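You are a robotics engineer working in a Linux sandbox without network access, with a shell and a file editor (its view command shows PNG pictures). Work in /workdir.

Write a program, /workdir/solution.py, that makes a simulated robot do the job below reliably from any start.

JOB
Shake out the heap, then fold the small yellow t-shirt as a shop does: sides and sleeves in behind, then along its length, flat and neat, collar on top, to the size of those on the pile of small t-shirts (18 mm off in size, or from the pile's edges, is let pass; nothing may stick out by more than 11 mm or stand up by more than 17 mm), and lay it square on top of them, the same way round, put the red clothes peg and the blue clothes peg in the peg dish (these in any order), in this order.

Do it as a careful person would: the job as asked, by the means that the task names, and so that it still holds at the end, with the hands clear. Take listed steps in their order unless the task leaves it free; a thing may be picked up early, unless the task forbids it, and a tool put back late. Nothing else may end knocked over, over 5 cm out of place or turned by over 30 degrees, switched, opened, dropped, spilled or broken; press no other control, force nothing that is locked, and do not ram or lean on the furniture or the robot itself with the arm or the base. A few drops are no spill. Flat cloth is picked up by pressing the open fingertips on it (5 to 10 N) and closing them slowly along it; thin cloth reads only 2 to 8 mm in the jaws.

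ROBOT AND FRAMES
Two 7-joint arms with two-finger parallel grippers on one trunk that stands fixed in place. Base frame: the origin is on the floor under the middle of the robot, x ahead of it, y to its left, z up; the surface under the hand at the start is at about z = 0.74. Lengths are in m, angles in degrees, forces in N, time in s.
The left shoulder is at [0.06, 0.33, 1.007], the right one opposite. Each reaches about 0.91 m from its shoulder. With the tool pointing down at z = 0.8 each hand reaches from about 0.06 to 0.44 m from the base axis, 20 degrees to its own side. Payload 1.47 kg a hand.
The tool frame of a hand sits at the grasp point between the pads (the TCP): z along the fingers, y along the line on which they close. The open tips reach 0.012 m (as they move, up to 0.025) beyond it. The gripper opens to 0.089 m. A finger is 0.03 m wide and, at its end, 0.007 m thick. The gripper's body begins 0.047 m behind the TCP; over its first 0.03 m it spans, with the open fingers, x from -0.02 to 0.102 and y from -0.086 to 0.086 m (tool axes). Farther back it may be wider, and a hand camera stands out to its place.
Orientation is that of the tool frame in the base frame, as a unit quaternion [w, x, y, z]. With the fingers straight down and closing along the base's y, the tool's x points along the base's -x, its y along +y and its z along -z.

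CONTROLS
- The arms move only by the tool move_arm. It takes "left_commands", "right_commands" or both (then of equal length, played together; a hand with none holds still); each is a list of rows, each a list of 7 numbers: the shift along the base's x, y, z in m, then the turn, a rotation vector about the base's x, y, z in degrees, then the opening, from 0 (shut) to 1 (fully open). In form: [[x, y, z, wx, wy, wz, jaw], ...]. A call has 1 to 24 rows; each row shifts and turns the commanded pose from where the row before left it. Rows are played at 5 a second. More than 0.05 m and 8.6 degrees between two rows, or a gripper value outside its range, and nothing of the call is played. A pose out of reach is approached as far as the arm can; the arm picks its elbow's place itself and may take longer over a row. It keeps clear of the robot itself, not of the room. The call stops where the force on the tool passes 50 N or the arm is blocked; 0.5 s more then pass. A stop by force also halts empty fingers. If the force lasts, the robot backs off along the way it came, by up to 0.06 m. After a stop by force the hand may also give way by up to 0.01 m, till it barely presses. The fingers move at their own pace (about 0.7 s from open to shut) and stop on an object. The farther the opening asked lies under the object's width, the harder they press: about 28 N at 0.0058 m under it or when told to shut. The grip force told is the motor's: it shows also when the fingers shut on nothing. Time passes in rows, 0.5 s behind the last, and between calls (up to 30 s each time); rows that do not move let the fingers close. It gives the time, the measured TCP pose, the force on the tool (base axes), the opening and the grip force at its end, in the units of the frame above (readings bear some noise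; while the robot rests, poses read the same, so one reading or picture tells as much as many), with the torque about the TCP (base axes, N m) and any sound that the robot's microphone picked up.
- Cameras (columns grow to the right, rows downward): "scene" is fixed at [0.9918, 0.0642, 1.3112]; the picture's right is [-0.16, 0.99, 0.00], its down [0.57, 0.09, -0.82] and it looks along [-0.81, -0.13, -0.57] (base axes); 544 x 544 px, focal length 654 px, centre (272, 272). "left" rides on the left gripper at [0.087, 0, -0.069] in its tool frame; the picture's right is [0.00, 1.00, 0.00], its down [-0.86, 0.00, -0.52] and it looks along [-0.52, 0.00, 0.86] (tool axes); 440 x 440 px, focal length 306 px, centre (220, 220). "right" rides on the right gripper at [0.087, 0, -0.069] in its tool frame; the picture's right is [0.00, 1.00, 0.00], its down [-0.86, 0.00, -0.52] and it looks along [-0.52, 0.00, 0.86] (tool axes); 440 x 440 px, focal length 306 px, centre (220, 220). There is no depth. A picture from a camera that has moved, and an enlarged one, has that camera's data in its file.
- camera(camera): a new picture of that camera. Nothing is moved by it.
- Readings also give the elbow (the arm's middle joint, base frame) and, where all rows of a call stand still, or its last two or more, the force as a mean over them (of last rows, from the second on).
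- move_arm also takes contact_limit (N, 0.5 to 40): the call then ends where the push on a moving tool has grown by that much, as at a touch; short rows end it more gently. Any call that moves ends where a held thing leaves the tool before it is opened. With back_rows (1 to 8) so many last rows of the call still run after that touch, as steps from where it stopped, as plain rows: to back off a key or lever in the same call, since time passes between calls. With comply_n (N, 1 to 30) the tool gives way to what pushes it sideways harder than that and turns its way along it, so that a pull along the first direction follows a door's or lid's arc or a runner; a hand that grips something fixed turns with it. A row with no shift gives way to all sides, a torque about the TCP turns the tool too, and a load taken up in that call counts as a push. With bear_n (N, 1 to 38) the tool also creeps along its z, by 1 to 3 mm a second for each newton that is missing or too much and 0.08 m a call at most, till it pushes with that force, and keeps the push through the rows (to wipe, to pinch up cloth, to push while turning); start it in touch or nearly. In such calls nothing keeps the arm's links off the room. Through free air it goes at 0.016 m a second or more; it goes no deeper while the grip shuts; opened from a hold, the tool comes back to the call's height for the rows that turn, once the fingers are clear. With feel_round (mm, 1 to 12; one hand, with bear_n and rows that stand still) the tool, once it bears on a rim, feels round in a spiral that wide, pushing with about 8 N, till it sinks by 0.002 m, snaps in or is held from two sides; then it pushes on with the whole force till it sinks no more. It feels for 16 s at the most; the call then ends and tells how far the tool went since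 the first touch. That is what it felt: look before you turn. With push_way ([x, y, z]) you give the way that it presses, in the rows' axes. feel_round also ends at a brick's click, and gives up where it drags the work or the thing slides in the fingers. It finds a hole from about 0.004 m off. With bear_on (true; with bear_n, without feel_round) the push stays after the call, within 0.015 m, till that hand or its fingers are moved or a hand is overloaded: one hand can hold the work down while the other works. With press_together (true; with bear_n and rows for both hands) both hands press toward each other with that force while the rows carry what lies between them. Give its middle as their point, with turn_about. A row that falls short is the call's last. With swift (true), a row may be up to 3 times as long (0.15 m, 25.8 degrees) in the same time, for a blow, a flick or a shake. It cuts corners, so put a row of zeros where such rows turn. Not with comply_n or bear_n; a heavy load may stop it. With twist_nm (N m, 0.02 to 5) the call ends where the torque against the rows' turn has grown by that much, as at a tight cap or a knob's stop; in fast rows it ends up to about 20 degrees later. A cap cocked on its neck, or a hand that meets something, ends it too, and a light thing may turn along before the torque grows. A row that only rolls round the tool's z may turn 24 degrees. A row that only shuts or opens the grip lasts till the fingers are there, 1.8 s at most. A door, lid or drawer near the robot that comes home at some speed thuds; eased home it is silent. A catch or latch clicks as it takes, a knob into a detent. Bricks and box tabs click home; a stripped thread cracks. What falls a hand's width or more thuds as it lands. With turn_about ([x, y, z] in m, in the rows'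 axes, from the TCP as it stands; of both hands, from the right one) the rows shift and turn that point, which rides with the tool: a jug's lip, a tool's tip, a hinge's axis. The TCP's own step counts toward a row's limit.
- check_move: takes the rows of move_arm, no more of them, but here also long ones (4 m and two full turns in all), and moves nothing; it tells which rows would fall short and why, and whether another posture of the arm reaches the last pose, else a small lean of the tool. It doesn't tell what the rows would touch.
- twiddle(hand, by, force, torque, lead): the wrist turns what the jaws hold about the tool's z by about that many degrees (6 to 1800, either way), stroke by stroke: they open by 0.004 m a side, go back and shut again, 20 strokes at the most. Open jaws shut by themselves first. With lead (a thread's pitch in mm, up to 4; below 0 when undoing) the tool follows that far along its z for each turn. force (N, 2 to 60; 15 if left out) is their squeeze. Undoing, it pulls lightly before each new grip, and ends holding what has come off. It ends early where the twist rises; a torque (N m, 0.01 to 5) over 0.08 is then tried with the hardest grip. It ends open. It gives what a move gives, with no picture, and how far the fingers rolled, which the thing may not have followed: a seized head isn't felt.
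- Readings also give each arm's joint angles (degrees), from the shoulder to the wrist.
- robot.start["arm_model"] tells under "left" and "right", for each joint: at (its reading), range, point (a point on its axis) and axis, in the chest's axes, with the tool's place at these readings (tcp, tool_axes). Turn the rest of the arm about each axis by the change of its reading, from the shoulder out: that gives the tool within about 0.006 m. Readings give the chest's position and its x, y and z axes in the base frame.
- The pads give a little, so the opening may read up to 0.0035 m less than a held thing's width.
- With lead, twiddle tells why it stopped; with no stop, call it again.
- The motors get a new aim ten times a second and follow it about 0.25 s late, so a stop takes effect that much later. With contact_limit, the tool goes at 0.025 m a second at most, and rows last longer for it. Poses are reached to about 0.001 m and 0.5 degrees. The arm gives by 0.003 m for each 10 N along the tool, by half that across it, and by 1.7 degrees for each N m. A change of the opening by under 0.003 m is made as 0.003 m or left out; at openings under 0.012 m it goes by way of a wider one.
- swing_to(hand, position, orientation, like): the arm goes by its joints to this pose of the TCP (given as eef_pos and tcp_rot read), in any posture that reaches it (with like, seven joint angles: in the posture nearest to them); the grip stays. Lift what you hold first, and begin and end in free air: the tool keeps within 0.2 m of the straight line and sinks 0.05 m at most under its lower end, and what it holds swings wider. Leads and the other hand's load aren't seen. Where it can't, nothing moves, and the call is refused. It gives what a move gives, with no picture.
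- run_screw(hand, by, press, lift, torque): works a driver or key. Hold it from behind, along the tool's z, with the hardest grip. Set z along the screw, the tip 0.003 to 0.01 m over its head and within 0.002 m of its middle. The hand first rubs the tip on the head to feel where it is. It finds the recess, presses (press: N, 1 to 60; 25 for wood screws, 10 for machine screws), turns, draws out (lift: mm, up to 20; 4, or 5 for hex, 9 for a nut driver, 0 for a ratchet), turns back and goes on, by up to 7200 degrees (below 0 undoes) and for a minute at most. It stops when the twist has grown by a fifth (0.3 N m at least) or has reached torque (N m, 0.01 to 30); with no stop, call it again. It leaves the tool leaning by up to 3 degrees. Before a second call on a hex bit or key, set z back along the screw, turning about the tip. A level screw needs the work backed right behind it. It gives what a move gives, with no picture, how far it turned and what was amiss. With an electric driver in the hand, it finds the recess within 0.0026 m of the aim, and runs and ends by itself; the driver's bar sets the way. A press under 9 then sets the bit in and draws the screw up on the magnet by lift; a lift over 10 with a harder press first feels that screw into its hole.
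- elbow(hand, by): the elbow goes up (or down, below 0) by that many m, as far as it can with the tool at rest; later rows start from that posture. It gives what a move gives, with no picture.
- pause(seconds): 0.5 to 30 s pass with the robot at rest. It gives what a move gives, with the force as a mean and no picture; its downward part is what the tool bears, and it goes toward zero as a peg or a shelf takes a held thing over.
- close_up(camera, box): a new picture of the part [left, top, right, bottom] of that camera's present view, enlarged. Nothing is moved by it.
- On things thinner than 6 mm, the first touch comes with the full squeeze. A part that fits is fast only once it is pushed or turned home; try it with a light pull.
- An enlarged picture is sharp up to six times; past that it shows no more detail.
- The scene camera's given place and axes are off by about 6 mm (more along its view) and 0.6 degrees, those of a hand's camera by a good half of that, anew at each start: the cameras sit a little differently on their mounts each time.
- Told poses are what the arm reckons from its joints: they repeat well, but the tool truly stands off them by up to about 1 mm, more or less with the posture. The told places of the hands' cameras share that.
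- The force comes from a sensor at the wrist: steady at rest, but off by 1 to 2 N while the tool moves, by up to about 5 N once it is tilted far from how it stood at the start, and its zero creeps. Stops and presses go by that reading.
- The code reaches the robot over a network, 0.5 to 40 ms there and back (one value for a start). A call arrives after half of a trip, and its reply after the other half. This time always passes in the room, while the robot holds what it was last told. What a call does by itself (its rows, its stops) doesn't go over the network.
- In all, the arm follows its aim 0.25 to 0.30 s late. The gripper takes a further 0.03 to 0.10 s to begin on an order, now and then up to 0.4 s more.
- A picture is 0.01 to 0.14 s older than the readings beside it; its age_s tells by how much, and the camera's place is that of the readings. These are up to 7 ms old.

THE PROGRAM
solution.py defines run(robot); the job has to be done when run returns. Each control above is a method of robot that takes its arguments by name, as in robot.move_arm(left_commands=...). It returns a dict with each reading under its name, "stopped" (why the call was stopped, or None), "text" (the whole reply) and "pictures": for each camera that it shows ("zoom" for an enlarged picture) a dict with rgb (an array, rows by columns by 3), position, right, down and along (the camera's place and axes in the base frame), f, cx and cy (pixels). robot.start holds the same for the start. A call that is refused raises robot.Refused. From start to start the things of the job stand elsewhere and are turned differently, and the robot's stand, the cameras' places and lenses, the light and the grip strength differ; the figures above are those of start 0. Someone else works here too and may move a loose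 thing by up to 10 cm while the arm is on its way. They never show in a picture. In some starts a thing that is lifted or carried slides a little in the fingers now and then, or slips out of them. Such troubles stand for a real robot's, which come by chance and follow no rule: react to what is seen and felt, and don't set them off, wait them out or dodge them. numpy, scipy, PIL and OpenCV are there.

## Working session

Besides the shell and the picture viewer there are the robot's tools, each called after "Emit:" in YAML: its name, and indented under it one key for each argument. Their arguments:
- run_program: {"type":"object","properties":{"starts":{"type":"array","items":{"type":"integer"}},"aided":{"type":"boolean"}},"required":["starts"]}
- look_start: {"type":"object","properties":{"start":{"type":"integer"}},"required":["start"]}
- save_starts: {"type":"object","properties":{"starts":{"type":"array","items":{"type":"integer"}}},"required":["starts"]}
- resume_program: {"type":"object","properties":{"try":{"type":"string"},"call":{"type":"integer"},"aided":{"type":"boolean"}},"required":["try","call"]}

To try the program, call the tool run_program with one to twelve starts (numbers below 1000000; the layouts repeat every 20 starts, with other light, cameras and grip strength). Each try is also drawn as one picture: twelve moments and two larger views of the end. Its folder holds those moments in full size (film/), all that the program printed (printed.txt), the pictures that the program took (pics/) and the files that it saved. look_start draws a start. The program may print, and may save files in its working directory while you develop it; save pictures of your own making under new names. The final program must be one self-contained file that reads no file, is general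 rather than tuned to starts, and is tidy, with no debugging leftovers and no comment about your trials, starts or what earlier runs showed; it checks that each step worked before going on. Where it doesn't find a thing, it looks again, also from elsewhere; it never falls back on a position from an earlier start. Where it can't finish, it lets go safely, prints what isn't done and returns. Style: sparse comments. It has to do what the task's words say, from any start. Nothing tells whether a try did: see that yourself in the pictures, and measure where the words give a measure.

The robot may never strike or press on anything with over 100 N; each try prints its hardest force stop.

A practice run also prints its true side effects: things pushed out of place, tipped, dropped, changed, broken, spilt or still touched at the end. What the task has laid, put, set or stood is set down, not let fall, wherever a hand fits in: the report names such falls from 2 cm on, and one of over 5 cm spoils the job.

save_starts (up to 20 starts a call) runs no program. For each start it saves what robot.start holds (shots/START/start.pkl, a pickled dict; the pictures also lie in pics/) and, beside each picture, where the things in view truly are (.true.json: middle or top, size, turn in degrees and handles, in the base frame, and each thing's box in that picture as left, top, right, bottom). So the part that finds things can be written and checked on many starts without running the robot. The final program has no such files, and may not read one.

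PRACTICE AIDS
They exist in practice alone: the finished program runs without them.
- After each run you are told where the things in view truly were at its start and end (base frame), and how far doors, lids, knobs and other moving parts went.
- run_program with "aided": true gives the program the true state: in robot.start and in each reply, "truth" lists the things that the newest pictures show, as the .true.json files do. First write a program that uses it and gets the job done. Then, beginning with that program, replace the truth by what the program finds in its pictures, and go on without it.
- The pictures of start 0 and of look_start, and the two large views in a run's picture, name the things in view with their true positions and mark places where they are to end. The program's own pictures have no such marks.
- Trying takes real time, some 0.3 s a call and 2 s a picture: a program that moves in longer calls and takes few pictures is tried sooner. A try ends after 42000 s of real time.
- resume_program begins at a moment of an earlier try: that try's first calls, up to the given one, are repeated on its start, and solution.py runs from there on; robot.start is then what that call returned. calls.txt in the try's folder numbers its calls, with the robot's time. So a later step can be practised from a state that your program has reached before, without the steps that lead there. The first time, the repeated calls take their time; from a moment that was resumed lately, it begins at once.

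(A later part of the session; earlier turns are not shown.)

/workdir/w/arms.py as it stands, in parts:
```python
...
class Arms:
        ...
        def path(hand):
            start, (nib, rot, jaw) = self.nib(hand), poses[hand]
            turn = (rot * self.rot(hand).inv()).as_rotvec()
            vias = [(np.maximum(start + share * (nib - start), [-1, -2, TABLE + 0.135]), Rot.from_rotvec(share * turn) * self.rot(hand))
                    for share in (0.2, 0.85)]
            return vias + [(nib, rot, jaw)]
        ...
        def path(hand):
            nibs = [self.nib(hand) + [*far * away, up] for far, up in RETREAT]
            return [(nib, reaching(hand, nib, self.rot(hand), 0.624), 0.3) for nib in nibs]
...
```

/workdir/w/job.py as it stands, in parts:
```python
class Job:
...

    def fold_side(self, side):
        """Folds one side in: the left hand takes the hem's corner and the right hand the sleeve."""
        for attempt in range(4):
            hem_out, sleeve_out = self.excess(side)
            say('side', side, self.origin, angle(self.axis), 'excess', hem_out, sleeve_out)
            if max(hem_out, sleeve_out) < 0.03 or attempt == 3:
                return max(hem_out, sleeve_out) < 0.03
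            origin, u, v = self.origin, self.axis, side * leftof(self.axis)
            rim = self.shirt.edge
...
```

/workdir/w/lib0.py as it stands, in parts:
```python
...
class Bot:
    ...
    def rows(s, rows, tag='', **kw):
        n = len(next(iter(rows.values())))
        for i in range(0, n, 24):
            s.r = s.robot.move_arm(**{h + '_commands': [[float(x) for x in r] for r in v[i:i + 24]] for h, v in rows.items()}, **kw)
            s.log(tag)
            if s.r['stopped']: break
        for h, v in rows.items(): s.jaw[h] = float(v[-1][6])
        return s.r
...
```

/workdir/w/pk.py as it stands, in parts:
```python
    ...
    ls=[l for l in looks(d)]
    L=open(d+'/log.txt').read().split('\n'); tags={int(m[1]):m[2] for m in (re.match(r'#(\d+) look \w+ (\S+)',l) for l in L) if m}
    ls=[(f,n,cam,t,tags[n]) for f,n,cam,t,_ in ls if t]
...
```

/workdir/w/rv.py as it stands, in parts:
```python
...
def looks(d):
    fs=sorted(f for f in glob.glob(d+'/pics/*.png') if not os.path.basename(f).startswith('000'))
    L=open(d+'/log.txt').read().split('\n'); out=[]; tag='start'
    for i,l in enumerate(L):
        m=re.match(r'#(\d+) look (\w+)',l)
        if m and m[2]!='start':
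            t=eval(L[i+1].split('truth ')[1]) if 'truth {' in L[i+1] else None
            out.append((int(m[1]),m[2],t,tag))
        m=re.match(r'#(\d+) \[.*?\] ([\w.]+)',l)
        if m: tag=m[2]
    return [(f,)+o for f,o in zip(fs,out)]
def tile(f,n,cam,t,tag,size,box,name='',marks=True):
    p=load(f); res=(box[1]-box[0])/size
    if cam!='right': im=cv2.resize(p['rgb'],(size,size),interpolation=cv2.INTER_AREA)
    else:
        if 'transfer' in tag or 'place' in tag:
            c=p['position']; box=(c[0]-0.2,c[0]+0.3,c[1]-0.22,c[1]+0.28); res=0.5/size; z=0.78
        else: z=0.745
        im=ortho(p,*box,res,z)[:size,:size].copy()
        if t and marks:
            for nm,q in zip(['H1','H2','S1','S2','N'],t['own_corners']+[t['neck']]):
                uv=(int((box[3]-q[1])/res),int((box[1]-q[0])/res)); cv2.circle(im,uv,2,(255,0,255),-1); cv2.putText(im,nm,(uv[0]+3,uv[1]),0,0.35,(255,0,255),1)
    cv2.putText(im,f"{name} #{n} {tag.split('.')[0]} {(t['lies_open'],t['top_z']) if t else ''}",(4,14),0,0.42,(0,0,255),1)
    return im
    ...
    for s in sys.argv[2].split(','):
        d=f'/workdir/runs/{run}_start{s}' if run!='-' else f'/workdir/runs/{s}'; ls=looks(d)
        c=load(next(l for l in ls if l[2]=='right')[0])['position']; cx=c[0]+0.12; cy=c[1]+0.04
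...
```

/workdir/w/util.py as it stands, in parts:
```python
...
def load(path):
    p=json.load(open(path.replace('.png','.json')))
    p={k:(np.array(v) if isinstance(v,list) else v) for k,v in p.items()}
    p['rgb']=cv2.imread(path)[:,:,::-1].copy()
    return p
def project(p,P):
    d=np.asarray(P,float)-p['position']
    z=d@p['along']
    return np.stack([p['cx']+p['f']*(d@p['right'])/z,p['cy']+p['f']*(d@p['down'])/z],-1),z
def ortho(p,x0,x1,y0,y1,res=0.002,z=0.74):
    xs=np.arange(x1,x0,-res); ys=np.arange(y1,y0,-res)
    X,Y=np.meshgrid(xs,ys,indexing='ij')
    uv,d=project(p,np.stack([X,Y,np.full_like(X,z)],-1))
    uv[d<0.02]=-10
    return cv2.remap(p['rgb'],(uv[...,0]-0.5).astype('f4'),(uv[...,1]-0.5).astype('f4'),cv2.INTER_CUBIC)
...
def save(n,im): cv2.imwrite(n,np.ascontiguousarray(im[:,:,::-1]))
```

```bash
cd /workdir; cat w/e8.py | sed -n 18,60p; sed -n 18,60p w/e9.py; sed -n 18,50p w/e10.py; sed -n 25,70p w/e12.py
```

```text
    def go(s, stops, step=0.03):
        s.a.move({'right': [(p, reaching('right', p, facing(h))) for p, h in stops]}, step)
    def pose(s, p, u, roll):
        R = tilt(angle(u), roll) * facing(angle(u) - 90)
        return p, reaching('right', p, R)
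    def scoop(s, e, u, roll=35, w=0.05, deep=0.022):
        a = s.a; r = np.radians(roll); R = tilt(angle(u), roll) * facing(angle(u) - 90)
        Z = lambda w: (w / 2 + 0.007) * np.sin(r) + 0.001
        N = lambda w, d=deep: at(e + d * u, Z(w))
        a.move({'right': [(N(w, 0.012) + 0.08 * UP, R, w / FULL)]}, 0.1)
        a.move({'right': [(N(w, 0.012) + 0.02 * UP, R), (N(w, 0.012) + 0.004 * UP, R), (N(w, 0.012), R)]})
        a.move({'right': [(N(w), R)] + [(N(k), R, k / FULL) for k in np.linspace(w, 0.01, 5)[1:]] + [(N(0.01), R, 0.)] * 3})
    def over(s, u):
        a = s.a; v = leftof(u); A, B = s.box(u)
        e = np.array([0.503, -0.214])
        s.scoop(e, u); s.look('scene')
        pu = s.pu; P = lambda x, z, roll: s.pose(at(s.pc + x * pu, z), pu, roll)
        a.move({'right': [s.pose(at(e + 0.022 * u, 0.02), u, 35), s.pose(at([0.585, -0.4], 0.02), u, 35), P(0.165, 0.02, 35)]}, 0.04)
        s.look('left')
        a.move({'right': [P(0.175, 0.08, 30), P(0.15, 0.13, 25), P(0.07, 0.15, 20), P(-0.05, 0.15, 20)]}, 0.035); s.look('left')
        a.move({'right': [P(-0.08, 0.115, 25), P(-0.1, 0.075, 35), P(-0.102, 0.055, 35)]}, 0.025)
        a.move({'right': [(*P(-0.104, 0.058, 35), 0.2), (*P(-0.108, 0.06, 35), 0.45), P(-0.14, 0.075, 35), P(-0.14, 0.16, 30)]})
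        s.stereo(s.pc - 0.02 * pu, 0.04)
    def hang(s, u):
        a = s.a; v = leftof(u)
        e = np.array([0.503, -0.214])
        s.scoop(e, u)
        Q = lambda x, z, roll: s.pose(at(e + x * u, z), u, roll)
        a.move({'right': [Q(0.03, 0.06, 35), Q(0.08, 0.16, 20), Q(0.16, 0.25, 5), Q(0.19, 0.33, 0)]}, 0.04); s.look('scene')
        pu = s.pu; far = s.pc + 0.135 * pu
        def P(x, z, roll): p = at(s.pc + x * pu, z); return p, reaching('right', p, tilt(angle(pu), roll) * facing(angle(pu) + 90))
        a.move({'right': [(at((e + 0.19 * u + far) / 2, 0.33), facing(0)), P(0.135, 0.32, 0)]}, 0.04); s.look('left')
        a.move({'right': [P(0.13, 0.285, 0), P(0.10, 0.255, 5), P(0.03, 0.215, 15), P(-0.05, 0.15, 25), P(-0.095, 0.085, 35), P(-0.102, 0.055, 35)]}, 0.03)
        a.move({'right': [(*P(-0.104, 0.058, 35), 0.2), (*P(-0.108, 0.06, 35), 0.45), P(-0.14, 0.075, 35), P(-0.14, 0.16, 30)]})
        s.stereo(s.pc - 0.02 * pu, 0.04)

def run(robot):
    x = X(robot); a = x.a
    a.move({'left': [(np.array([0.56, 0.08, 0.95]), facing(-85, 75), 1.)]})
    x.blob = View(robot.start['pictures']['right'], 0.76).shirt()
    x.hang(way(3))
    say(TRUTH.get('small folded green t-shirt'))
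    def go(s, stops, step=0.03):
        s.a.move({'right': [(p, reaching('right', p, facing(h))) for p, h in stops]}, step)
    def scoop(s, e, n, heading, roll=35, w=0.05, deep=0.026):
        a = s.a; r = np.radians(roll); R = tilt(angle(n), roll) * facing(heading)
        Z = lambda w: (w / 2 + 0.007) * np.sin(r) + 0.001
        N = lambda w, d=deep: at(e + d * n, Z(w))
        a.move({'right': [(N(w, 0.008) + 0.07 * UP, R, w / FULL)]}, 0.1)
        a.move({'right': [(N(w, 0.008) + 0.02 * UP, R), (N(w, 0.008) + 0.004 * UP, R), (N(w, 0.008), R), (N(w), R)]})
        t = np.r_[leftof(n), 0] * 0.0012
        a.move({'right': [(N(k) + t * (-1) ** i, R, j / FULL) for i, (k, j) in enumerate([(0.045, 0.038), (0.036, 0.025), (0.026, 0.012), (0.016, 0), (0.011, 0), (0.01, 0), (0.01, 0), (0.012, 0)])]})
    def pull(s, u, gap):
        a = s.a; v = leftof(u); A, B = s.box(u)
        f = (A[0] + 0.012) * u + B.mean() * v
        a.pinch({'right': (f, angle(u) - 90)}, lift=0.006)
        goal = s.pc + (0.215 + gap) * s.pv - 0.10 * s.pu; h = angle(s.pu) - 90
        s.go([(at(goal + 0.06 * s.pu, 0.015), h), (at(goal, 0.012), h)])
        a.release(['right'], -s.pu)
        s.stereo(goal + 0.1 * s.pu + [0, 0.04])
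    def turn(s, u):
        a = s.a; v = leftof(u); h = angle(u); A, B = s.box(u)
        e = A.mean() * u + B[1] * v
        s.scoop(e, -v, h); s.look('scene')
        def P(y, z, roll): p = at(e - y * v, z); return p, reaching('right', p, tilt(angle(-v), roll) * facing(h))
        a.move({'right': [P(0.035, 0.06, 30), P(0.09, 0.125, 20), P(0.2, 0.175, 0)]}, 0.035); s.look('scene'); s.look('left')
        u, v = s.pu, s.pv; h = angle(u); e = s.pc + 0.1075 * v
        a.move({'right': [P(0.04, 0.19, -10), P(0.12, 0.165, -20)]}, 0.035); s.look('left')
        a.move({'right': [P(0.17, 0.11, -30), P(0.187, 0.07, -35), P(0.19, 0.055, -35)]}, 0.03)
        a.move({'right': [(*P(0.192, 0.058, -35), 0.2), (*P(0.195, 0.06, -35), 0.45), P(0.225, 0.075, -35), P(0.225, 0.16, -25)]})
        s.stereo(s.pc - 0.02 * u, 0.04)

def run(robot):
    x = X(robot); a = x.a
    a.move({'left': [(np.array([0.56, 0.2, 1.0]), facing(-85, 60), 1.)]})
    x.blob = View(robot.start['pictures']['right'], 0.76).shirt()
    x.pull(way(3), 0.04)
    x.turn(way(-1))
    say(TRUTH.get('small folded green t-shirt'))
    def go(s, stops, step=0.03):
        s.a.move({'right': [(p, reaching('right', p, facing(h))) for p, h in stops]}, step)
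    def tow(s, u, R=0.1, H=0.125, tail=0.03):
        a = s.a; v = leftof(u); pu, pv = s.pu, s.pv
        f = np.array([0.503, -0.214]) + 0.012 * u
        a.pinch({'right': (f, angle(u) - 90)}, 0.045, lift=0.008)
        def stop(pivot, th, z, under=0., L=0.19):
            rel = max(0, z - 0.02 - under); l = np.sqrt(L ** 2 - rel ** 2) - 0.1 * rel
            return at(pivot + l * way(th), z), th + 90 - 360
        p0 = f + 0.19 * u; th0 = angle(u) + 180; th1 = angle(pu) + 270
        Q = lambda x, y: s.pc + x * pu + y * pv
        end = -0.122 + 0.03 + 0.19
        stops = [stop(p0, t, 0.02) for t in np.linspace(th0, th1, 5)[1:]]
        stops += [stop(Q(end + tail + R, 0.38), th1, 0.05), stop(Q(end + tail + R, 0.31), th1, H)]
        s.go(stops, 0.04); s.look('left')
        stops = [stop(Q(end + tail + R, R), th1, H)]
        for t in np.linspace(0, 90, 7)[1:]:
            stops.append(stop(Q(end + tail + R * np.cos(np.radians(t)), R - R * np.sin(np.radians(t))), th1 - t, H, 0.04 * t / 90))
        s.go(stops[:4], 0.04); s.look('left')
        s.go(stops[4:] + [stop(Q(end, 0), th1 - 90, H, 0.04)], 0.04); s.look('left'); say(TRUTH.get('small folded green t-shirt'))
        s.go([stop(Q(end, 0), th1 - 90, z, 0.04) for z in (0.1, 0.075, 0.058)], 0.03)
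        a.release(['right'], -pu)
        s.stereo(s.pc - 0.02 * pu, 0.04)

def run(robot):
    x = X(robot); a = x.a
    a.move({'left': [(np.array([0.56, -0.02, 1.05]), facing(-90, 78), 1.)]})
    x.tow(way(3))
    say(TRUTH.get('small folded green t-shirt'))
    def go(s, stops, step=0.03):
        s.a.move({'right': [(p, reaching('right', p, facing(h))) for p, h in stops]}, step)
    def slide(s, c, h, stops, force=3.5):
        a = s.a
        a.move({'right': [(at(c, 0.10), facing(h), 1.)]}, 0.1)
        a.move({'right': [(at(c, 0.05), facing(h)), (at(c, 0.015), facing(h)), (at(c, 0.002), facing(h)), (at(c, -0.003), facing(h))]})
        z = a.nib('right')[2] - TABLE
        a.move({'right': [(at(p, z), facing(t)) for p, t in stops]}, 0.045, bear_n=force)
        a.move({'right': [(a.nib('right') + 0.02 * UP,), (a.nib('right') + 0.065 * UP,)]})
    def over(s, c, u, L, H=0.09):
        a = s.a; pu = s.pu; h = angle(pu) - 90
        f = c - (L / 2 - 0.012) * u
        a.pinch({'right': (f, angle(u) - 90)}, 0.04, lift=0.015)
        Q = lambda x, z: (at(s.pc + x * pu, z), h)
        s.go([(at(f + 0.005 * pu, 0.05), h), (at(f + 0.008 * pu, H), h), Q(0.06, H), Q(-0.02, H), Q(-0.095, H - 0.005), Q(-0.112, 0.056)], 0.04)
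        a.release(['right'], -pu)
        s.stereo(s.pc - 0.02 * pu, 0.04)
    def flip(s, f, u, L):
        a = s.a; v = leftof(u); pts = {'left': 0.072, 'right': -0.072}
        a.pinch({h: (f + 0.012 * u + l * v, angle(u) + (90 if h == 'left' else -90)) for h, l in pts.items()}, lift=0.015)
        o = f - 0.06 * u
        go = lambda stops, step: a.carry({h: [at(o + x * u + l * v, z) for x, z in stops] for h, l in pts.items()}, step)
        go([(0.02, 0.10), (-0.03, 0.19), (-0.03, L + 0.02)], 0.045); s.look('scene')
        go([(0.02, L + 0.005), (0.11, L - 0.05), (0.2, 0.11), (L, 0.04), (L + 0.01, 0.018)], 0.04)
        a.release(HANDS, u)
        return o + (L / 2 + 0.01) * u

def run(robot):
    x = X(robot); a = x.a
    a.move({'right': [(np.array([0.5, -0.3, 0.95]), facing(-80), 0.5)], 'left': [(np.array([0.5, -0.08, 0.97]), facing(60), 0.5)]}, 0.1)
    c = x.flip(np.array([0.503, -0.214]), way(0), 0.255)
    a.move({'left': [(np.array([0.56, 0.0, 1.0]), facing(40)), (np.array([0.56, 0.13, 1.0]), facing(-20), 1.)]}, 0.1)
    x.stereo(c); c, u, L, W = frame(x.blob, 180)
    turn = wrap(angle(x.pu) - angle(u)); turn = turn if turn < 0 else turn - 360
    x.slide(c, 80, [(c + np.array([0.04, -0.02]) * k, 80 + turn * k) for k in (0.5, 1)])
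    x.stereo(c + [0.04, -0.02]); c, u, L, W = frame(x.blob, angle(x.pu))
    d = angle(x.pu) - angle(u); goal = x.pc + (0.122 + 0.04 + 0.06) * x.pu
    x.slide(c - (L / 2 - 0.06) * u, -10, [(goal + 0.03 * x.pu + 0.24 * x.pv, -10 + d), (goal + 0.015 * x.pu + 0.04 * x.pv, -10 + d), (goal, -10 + d)])
    x.stereo(goal + [0.03, 0]); c, u, L, W = frame(x.blob, angle(x.pu))
    x.over(c, u, L); frame(x.blob, angle(x.pu))
    say(TRUTH.get('small folded green t-shirt'))
```

```bash
cd /workdir; python3 - <<'EOF'
import cv2, numpy as np, glob
ims=[]
for n in ('022_start402','022_start405','022_start408','017_start2','016_start2','015_start2'):
    im=cv2.imread(f'runs/{n}/film.png'); print(n,im.shape)
    ims.append(cv2.resize(im[600:,740:1180],(484,440)))
cv2.imwrite('w/a.png',np.vstack([np.hstack(ims[:3]),np.hstack(ims[3:])]))
EOF
ls runs/021_start3*/ | head; ls w/t_0*
```

```text
022_start402 (1000, 1280, 3)
022_start405 (1000, 1280, 3)
022_start408 (1000, 1280, 3)
017_start2 (1000, 1280, 3)
016_start2 (1000, 1280, 3)
015_start2 (1000, 1280, 3)
runs/021_start300/:
calls.txt
film.png
log.txt
printed.txt
solution.py

runs/021_start302/:
calls.txt
film.png
w/t_009.png
w/t_010.png
w/t_011.png
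w/t_012.png
w/t_013.png
w/t_014.png
```

View /workdir/w/a.png

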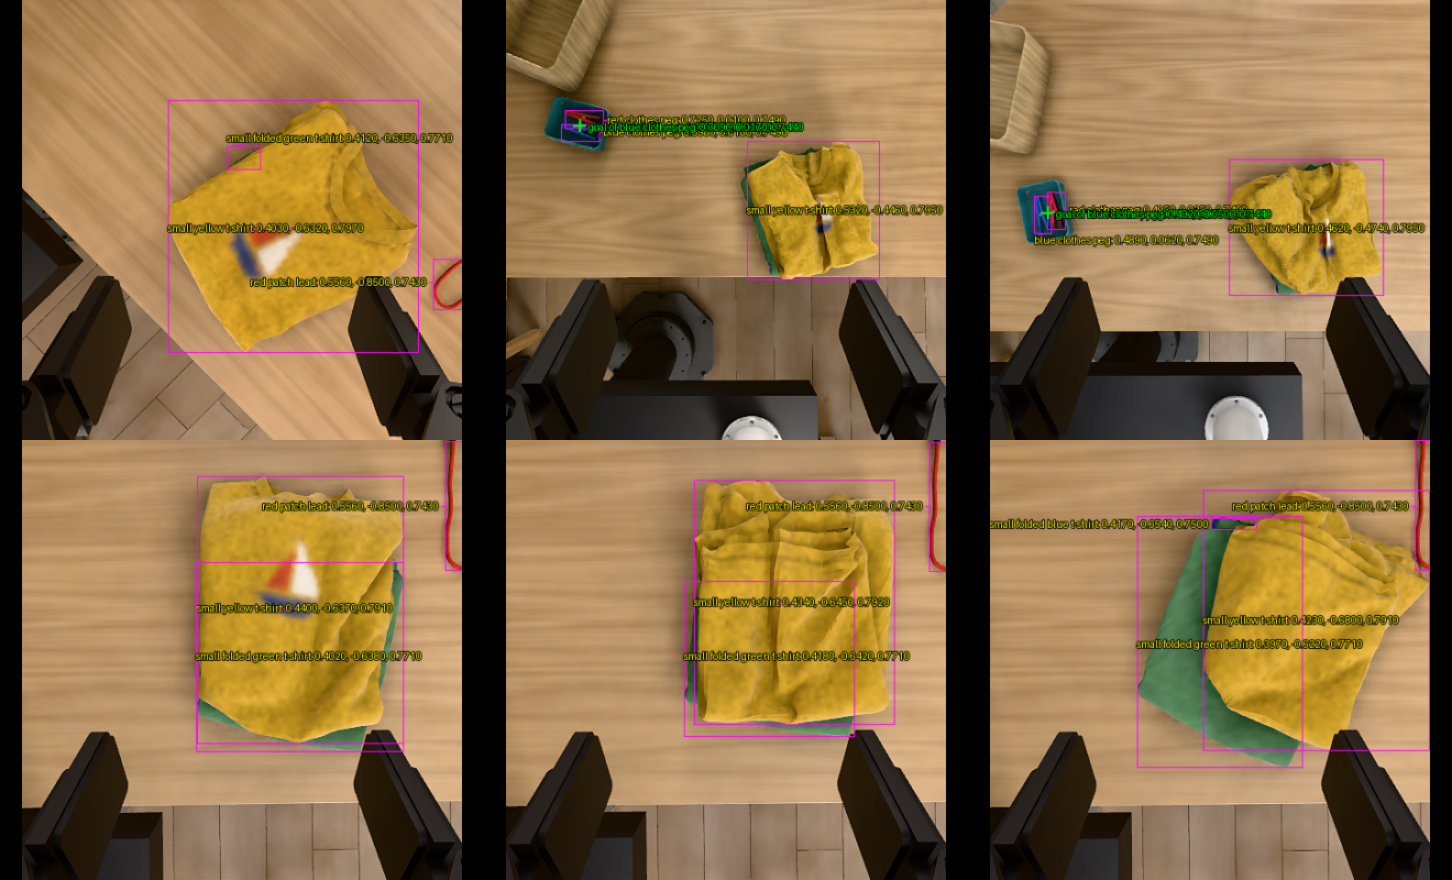

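```bash
cd /workdir; cat > w/strip.py <<'EOF'
import sys; sys.path.insert(0,'/workdir/w')
from rv import *
run=sys.argv[1]; rows=[]; W=0.28; H=0.54; res=0.0012
for s in sys.argv[2].split(','):
    d=f'/workdir/runs/{run}_start{s}'; L=open(d+'/log.txt').read().split('\n')
    i=next(i for i,l in enumerate(L) if l.startswith('strip')); m=re.match(r'strip \[\s*(\S+)\s+(\S+)\s*\] (\S+) (\S+)',L[i]); o=np.array([float(m[1]),float(m[2])]); a=np.radians(float(m[3])); u=np.array([np.cos(a),np.sin(a)]); v=np.array([-u[1],u[0]])
    n=max(int(x[1]) for x in (re.match(r'#(\d+) look',l) for l in L[:i]) if x)
    ls=looks(d); k=next(k for k,l in enumerate(ls) if l[1]==n); col=[]
    for kk,top,h,z in ((k,0.52,H,0.748),(k+3,0.43,0.33,0.757)):
        f,_,_,t,_=ls[kk]; p=load(f)
        if kk>k: top=(np.array(t['neck'][:2])-o)@u+0.07
        A,B=np.meshgrid(top-np.arange(int(h/res))*res,W/2-np.arange(int(W/res))*res,indexing='ij'); P=np.dstack([o+A[...,None]*u+B[...,None]*v,np.full(A.shape,z)])
        uv,_=project(p,P.reshape(-1,3)); uv=uv.reshape(*A.shape,2).astype('f4')-0.5; im=cv2.remap(p['rgb'],uv[...,0],uv[...,1],cv2.INTER_CUBIC).copy()
        for nm,q in zip(['H1','H2','S1','S2','N'],t['own_corners']+[t['neck']]):
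            q=np.array(q[:2])-o; c=(int((W/2-q@v)/res),int((top-q@u)/res)); cv2.circle(im,c,2,(255,0,255),-1); cv2.putText(im,nm,(c[0]+3,c[1]),0,0.35,(255,0,255),1)
        cv2.putText(im,f"{s} top {t['top_z']} N {(np.array(t['neck'][:2])-o)@u:.3f}",(4,14),0,0.45,(0,0,255),1); col.append(im)
    rows.append(np.vstack(col))
save('/workdir/w/a.png',np.hstack(rows))
EOF
rm -f w/a.png; python3 w/strip.py 024 601,602,603,606,609,616,617,619
```

```text
(no output)
```

View /workdir/w/a.png

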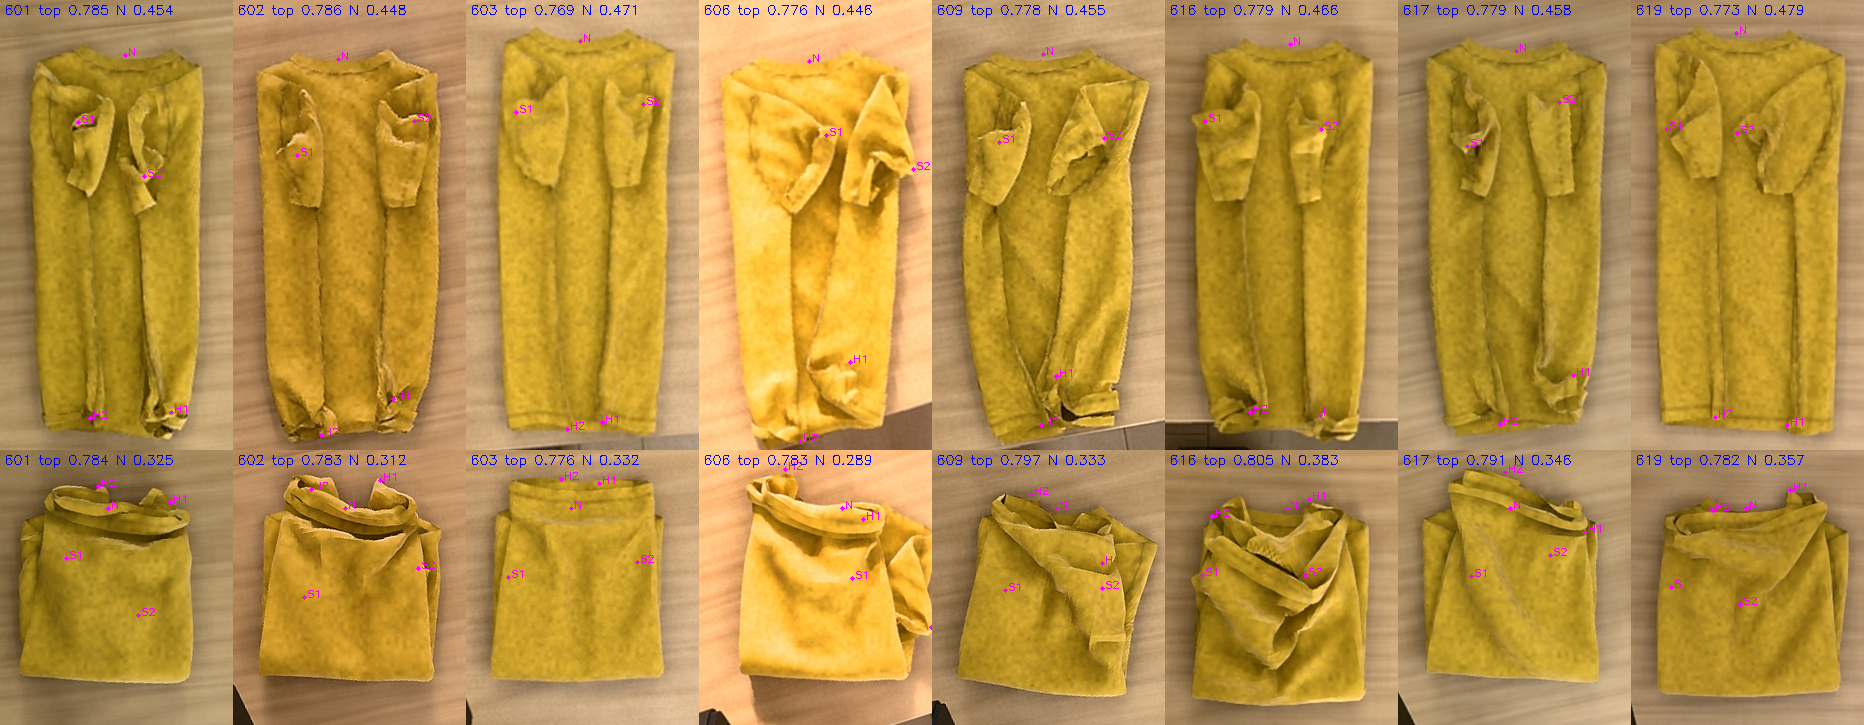

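```bash
cd /workdir; cat > w/seq.py <<'EOF'
import sys; sys.path.insert(0,'/workdir/w')
from rv import *
run=sys.argv[1]; rows=[]; W=0.56; size=int(sys.argv[3])
for s in sys.argv[2].split(','):
    d=f'/workdir/runs/{run}_start{s}'; L=open(d+'/log.txt').read().split('\n')
    tags={int(m[1]):m[2] for m in (re.match(r'#(\d+) look \w+ (\S+)',l) for l in L) if m}
    ls=[l for l in looks(d) if l[3]]; k=next((k for k,l in enumerate(ls) if 'fold_side' in tags[l[1]]),len(ls)); row=[]
    for f,n,cam,t,_ in ls[k-2:k]+[l for l in ls if 'fold_side' in tags[l[1]]][:3]:
        c=ls[k-1][3]['centre']; im=ortho(load(f),c[0]-W/2-0.02,c[0]+W/2-0.02,c[1]-W/2,c[1]+W/2,W/size,0.745)[:size,:size].copy()
        for nm,q in zip(['H1','H2','S1','S2','N'],t['own_corners']+[t['neck']]):
            uv=(int((c[1]+W/2-q[1])/W*size),int((c[0]+W/2-0.02-q[0])/W*size)); cv2.circle(im,uv,2,(255,0,255),-1); cv2.putText(im,nm,(uv[0]+3,uv[1]),0,0.35,(255,0,255),1)
        cv2.putText(im,f"{s} #{n} top {t['top_z']} {t['lies_open']}",(4,14),0,0.45,(0,0,255),1); row.append(im)
    rows.append(row)
n=max(map(len,rows)); z=np.zeros((size,size,3),'u1')
save('/workdir/w/a.png',np.vstack([np.hstack(r+[z]*(n-len(r))) for r in rows]))
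EOF
rm -f w/a.png; python3 w/seq.py 024 600,601,602,609,617 380
```

```text
(no output)
```

View /workdir/w/a.png

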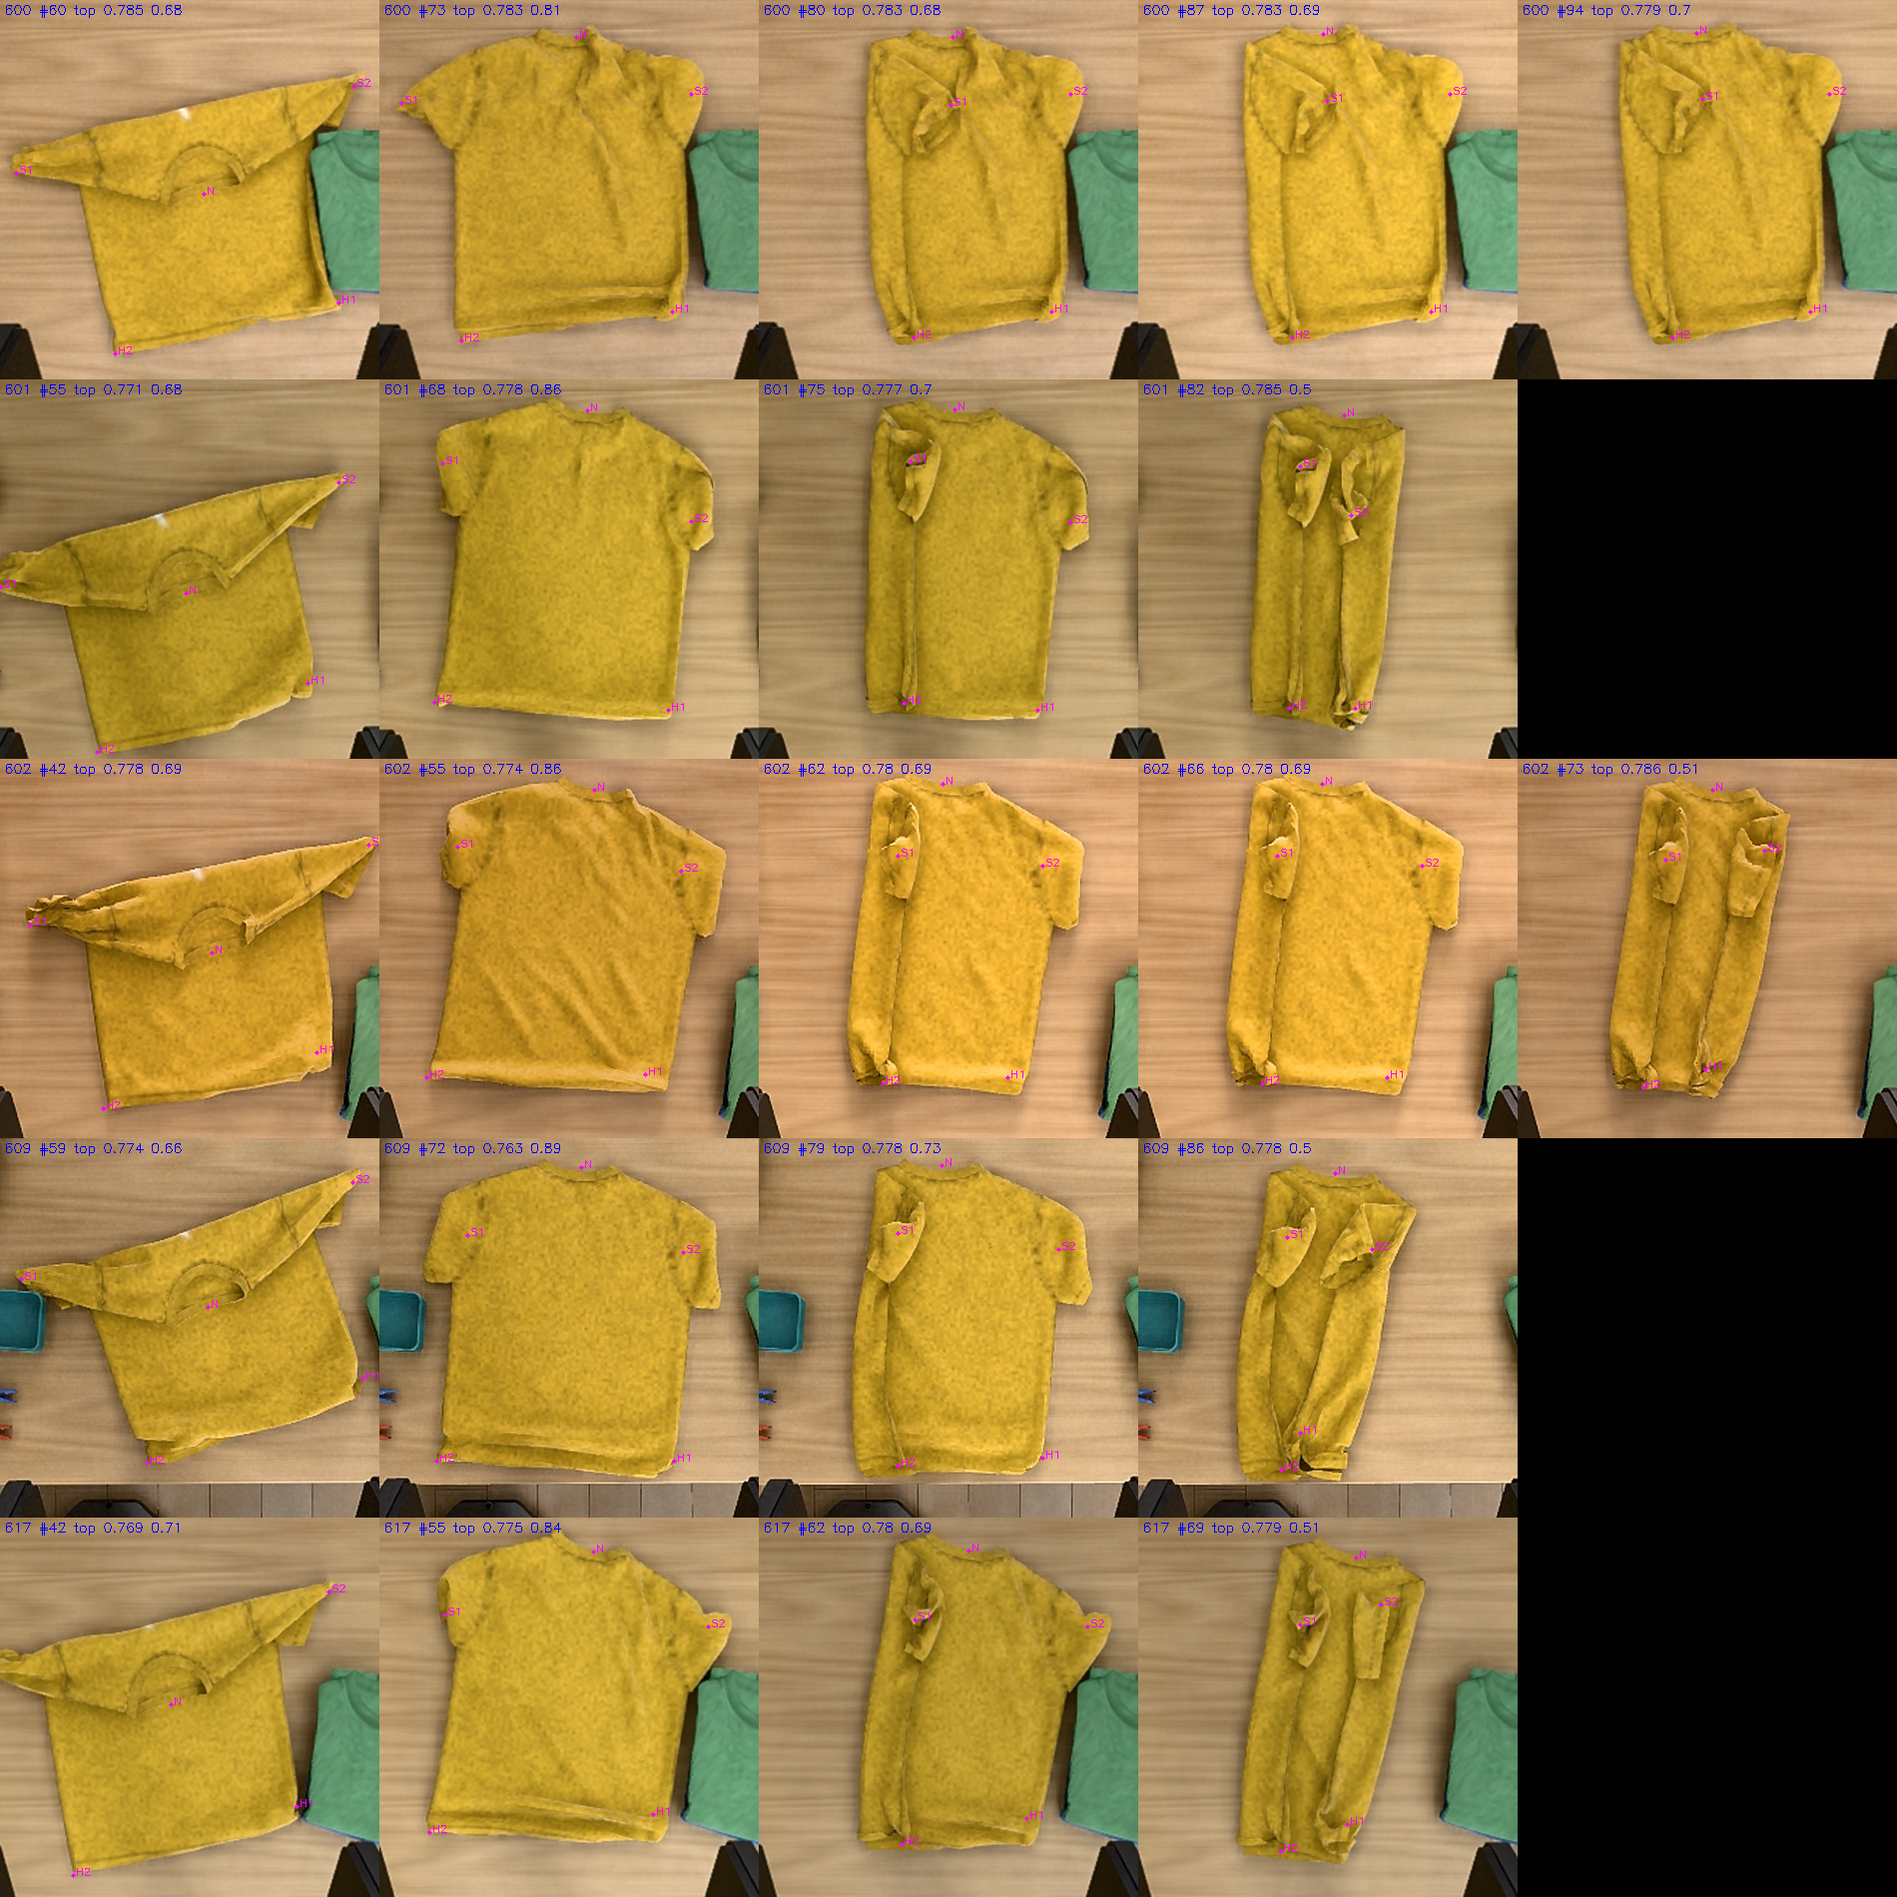

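```bash
cd /workdir; for d in runs/024_*; do echo "== $d"; grep -h "^survey\|^flat\|^side" $d/log.txt | sed 's/\s\+/ /g' | cut -c1-130 | awk '/^flat/{f=$0;next} /^side/&&f{print f; f=""} {print} END{if(f)print f}'; grep "fold_length.pinch l:" $d/log.txt | sed 's/ J\[[^]]*\]//g; s/\s\+/ /g; s/dev_shirt.//' | cut -c1-170; done
```

```text
== runs/024_start600
survey [ 0.492 -0.198] 0.258 [ 0.385 -0.23 ] 9.0
flat [ 0.368 -0.251] -0.7441 area 0.159 len 0.4529 half 0.1755 askew 0.016 sleeves 0.1904
side 1 [ 0.368 -0.251] -0.7441 excess 0.0705 0.1527
side 1 [ 0.348 -0.245] -4.0009 excess 0.0175 0.0355
side 1 [ 0.348 -0.241] -5.5486 excess 0.0164 0.0461
side 1 [ 0.348 -0.243] -2.7311 excess 0.0143 0.0361
== runs/024_start601
survey [ 0.543 -0.313] 0.306 [ 0.385 -0.26 ] -3.0
flat [ 0.374 -0.264] -5.3693 area 0.1641 len 0.4713 half 0.1744 askew 0.0114 sleeves 0.2048
side 1 [ 0.374 -0.264] -5.3693 excess 0.0778 0.1062
side 1 [ 0.373 -0.25 ] -6.2059 excess 0.0008 0.0129
side -1 [ 0.372 -0.258] -2.8898 excess 0.0706 0.116
side -1 [ 0.365 -0.264] -4.4571 excess -0.0072 -0.0034
#84 [154.7s/4204] fold_length.pinch l:[ 0.387 -0.182 0.771] F[-0.5 0.6 3.9] w0.04 r:[ 0.368 -0.33 0.77 ] F[ 0.7 -0.5 5.7] w0.0408
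#85 [157.2s/4326] fold_length.pinch l:[ 0.387 -0.18 0.783] F[-0.3 -0.1 -0.3] w0.006 r:[ 0.366 -0.33 0.782] F[ 0. -0.5 0.3] w0.0032
== runs/024_start602
survey [ 0.441 -0.304] 0.206 [ 0.385 -0.27 ] -6.0
flat [ 0.372 -0.291] -7.648 area 0.1624 len 0.462 half 0.1762 askew 0.0212 sleeves 0.2064
side 1 [ 0.372 -0.291] -7.648 excess 0.0758 0.1003
side 1 [ 0.376 -0.263] -7.9082 excess 0.0049 0.0046
side -1 [ 0.376 -0.26 ] -7.7416 excess 0.077 0.1096
side -1 [ 0.376 -0.259] -7.7965 excess 0.0769 0.1113
side -1 [ 0.367 -0.263] -9.3267 excess -0.0029 0.0074
#75 [137.0s/3521] fold_length.pinch l:[ 0.386 -0.183 0.77 ] F[0. 0.9 3.6] w0.0403 r:[ 0.368 -0.332 0.768] F[-0.3 0. 4.5] w0.0407
#76 [139.6s/3652] fold_length.pinch l:[ 0.385 -0.181 0.783] F[0.5 0. 0. ] w0.0041 r:[ 0.367 -0.331 0.781] F[0.1 0.2 0.1] w0.007
== runs/024_start603
survey [ 0.599 -0.315] 0.362 [ 0.389 -0.25 ] -3.0
flat [ 0.385 -0.248] -2.6438 area 0.1748 len 0.482 half 0.1788 askew 0.0003 sleeves 0.212
side 1 [ 0.385 -0.248] -2.6438 excess 0.0783 0.1052
side 1 [ 0.375 -0.229] -4.13 excess -0.0009 0.0045
side -1 [ 0.375 -0.233] -2.6809 excess 0.0779 0.1152
side -1 [ 0.37 -0.235] -4.9603 excess -0.0047 -0.0015
#135 [250.0s/6571] fold_length.pinch l:[ 0.391 -0.155 0.771] F[-0.5 -0.1 4.7] w0.0405 r:[ 0.375 -0.304 0.768] F[0. 0.2 4.5] w0.0396
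#136 [253.0s/6666] fold_length.pinch l:[ 0.39 -0.155 0.784] F[ 0.2 -0.5 -0.1] w0.0045 r:[ 0.373 -0.303 0.781] F[ 0.2 0.4 -0.3] w0.0039
== runs/024_start605
survey [ 0.649 -0.312] 0.41 [ 0.428 -0.28 ] 0.0
flat [ 0.414 -0.287] -8.9071 area 0.1503 len 0.4288 half 0.1777 askew 0.0213 sleeves 0.2125
== runs/024_start606
survey [ 0.647 -0.31 ] 0.408 [ 0.435 -0.25 ] -3.0
flat [ 0.416 -0.255] -9.95 area 0.1659 len 0.464 half 0.1804 askew -0.0004 sleeves 0.1886
side 1 [ 0.416 -0.255] -9.95 excess 0.0799 0.1469
side 1 [ 0.416 -0.244] -10.858 excess 0.0067 0.0017
side -1 [ 0.417 -0.237] -12.0458 excess 0.0845 0.0853
side -1 [ 0.408 -0.237] -14.4626 excess -0.0229 0.0122
#122 [225.2s/6160] fold_length.pinch l:[ 0.437 -0.144 0.768] F[0.3 0.2 0.3] w0.0396 r:[ 0.406 -0.291 0.77 ] F[ 1.2 -0.8 7.8] w0.0412
#123 [227.7s/6268] fold_length.pinch l:[ 0.436 -0.144 0.782] F[ 0.5 0.1 -0.2] w0.0032 r:[ 0.403 -0.29 0.782] F[ 0.4 -0.3 0.4] w0.006
== runs/024_start609
survey [ 0.638 -0.3 ] 0.408 [ 0.435 -0.25 ] -3.0
flat [ 0.421 -0.25 ] -5.0619 area 0.1671 len 0.4621 half 0.1785 askew 0.008 sleeves 0.2176
side 1 [ 0.421 -0.25 ] -5.0619 excess 0.0767 0.1167
side 1 [ 0.418 -0.233] -5.2939 excess 0.0179 0.0098
side -1 [ 0.419 -0.215] -7.1133 excess 0.0933 0.1289
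side -1 [ 0.412 -0.219] -8.9453 excess -0.0103 0.0103
#89 [158.3s/3840] fold_length.pinch l:[ 0.429 -0.133 0.769] F[0.4 0. 0.3] w0.0399 r:[ 0.416 -0.283 0.768] F[-0.3 -0.6 4.3] w0.0403
#90 [160.8s/3938] fold_length.pinch l:[ 0.429 -0.132 0.782] F[0.6 0.1 0.3] w0.0028 r:[ 0.414 -0.282 0.781] F[0.5 0.1 0.3] w0.0032
== runs/024_start611
survey [ 0.646 -0.312] 0.406 [ 0.424 -0.24 ] 0.0
flat [ 0.412 -0.235] 1.8881 area 0.147 len 0.4759 half 0.152 askew 0.0212 sleeves 0.1852
== runs/024_start613
survey [ 0.441 -0.312] 0.2 [ 0.385 -0.27 ] -6.0
flat [ 0.369 -0.453] 2.0655 area 0.1335 len 0.3711 half 0.1773 askew -0.0933 sleeves 0.2428
== runs/024_start616
survey [ 0.633 -0.3 ] 0.398 [ 0.416 -0.24 ] 0.0
flat [ 0.392 -0.239] 1.0225 area 0.1732 len 0.4755 half 0.1816 askew 0.0055 sleeves 0.2093
side 1 [ 0.392 -0.239] 1.0225 excess 0.0783 0.096
side 1 [ 0.39 -0.231] 0.0082 excess 0.0062 0.0153
side -1 [ 0.39 -0.231] 2.4378 excess 0.0818 0.1314
side -1 [ 0.38 -0.233] -0.3267 excess -0.0045 -0.0027
#87 [155.1s/3849] fold_length.pinch l:[ 0.391 -0.154 0.771] F[0.2 1. 5.1] w0.0404 r:[ 0.388 -0.303 0.769] F[0.8 0. 7.6] w0.0408
#88 [157.7s/3960] fold_length.pinch l:[ 0.389 -0.152 0.783] F[0.6 0.6 0. ] w0.0032 r:[ 0.384 -0.303 0.782] F[-0.2 -0.2 0.3] w0.0024
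== runs/024_start617
survey [ 0.442 -0.198] 0.208 [ 0.385 -0.23 ] -3.0
flat [ 0.366 -0.251] -8.7315 area 0.159 len 0.4542 half 0.1755 askew 0.0242 sleeves 0.217
side 1 [ 0.366 -0.251] -8.7315 excess 0.073 0.1054
side 1 [ 0.348 -0.234] -13.1208 excess 0.0042 0.017
side -1 [ 0.347 -0.238] -9.9931 excess 0.0766 0.1214
side -1 [ 0.333 -0.24 ] -10.7476 excess -0.006 0.0011
#71 [126.6s/3249] fold_length.pinch l:[ 0.356 -0.158 0.769] F[-0.3 1. 2.6] w0.0399 r:[ 0.339 -0.307 0.77 ] F[ 0.9 -0.5 6.5] w0.0411
#72 [129.7s/3429] fold_length.pinch l:[ 0.354 -0.158 0.783] F[0.3 0.8 0.5] w0.0053 r:[ 0.337 -0.306 0.783] F[0. 0. 0.] w0.0032
== runs/024_start619
survey [ 0.487 -0.257] 0.254 [ 0.385 -0.26 ] -3.0
flat [ 0.372 -0.265] 0.5168 area 0.1736 len 0.4916 half 0.1761 askew 0.018 sleeves 0.2067
side 1 [ 0.372 -0.265] 0.5168 excess 0.0761 0.0939
side 1 [ 0.37 -0.238] -2.1157 excess -0.0057 0.0073
side -1 [ 0.37 -0.25] 0.6046 excess 0.0655 0.1393
side -1 [ 0.358 -0.262] 0.6319 excess 0.0138 0.0114
#87 [157.6s/3752] fold_length.pinch l:[ 0.374 -0.191 0.771] F[-0.2 0.8 4.6] w0.0405 r:[ 0.367 -0.341 0.768] F[-0.1 0.2 5.5] w0.0405
#88 [160.2s/3867] fold_length.pinch l:[ 0.373 -0.19 0.783] F[0.3 0.2 0. ] w0.0029 r:[ 0.365 -0.341 0.781] F[-0.1 -0.1 0.5] w0.004
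```

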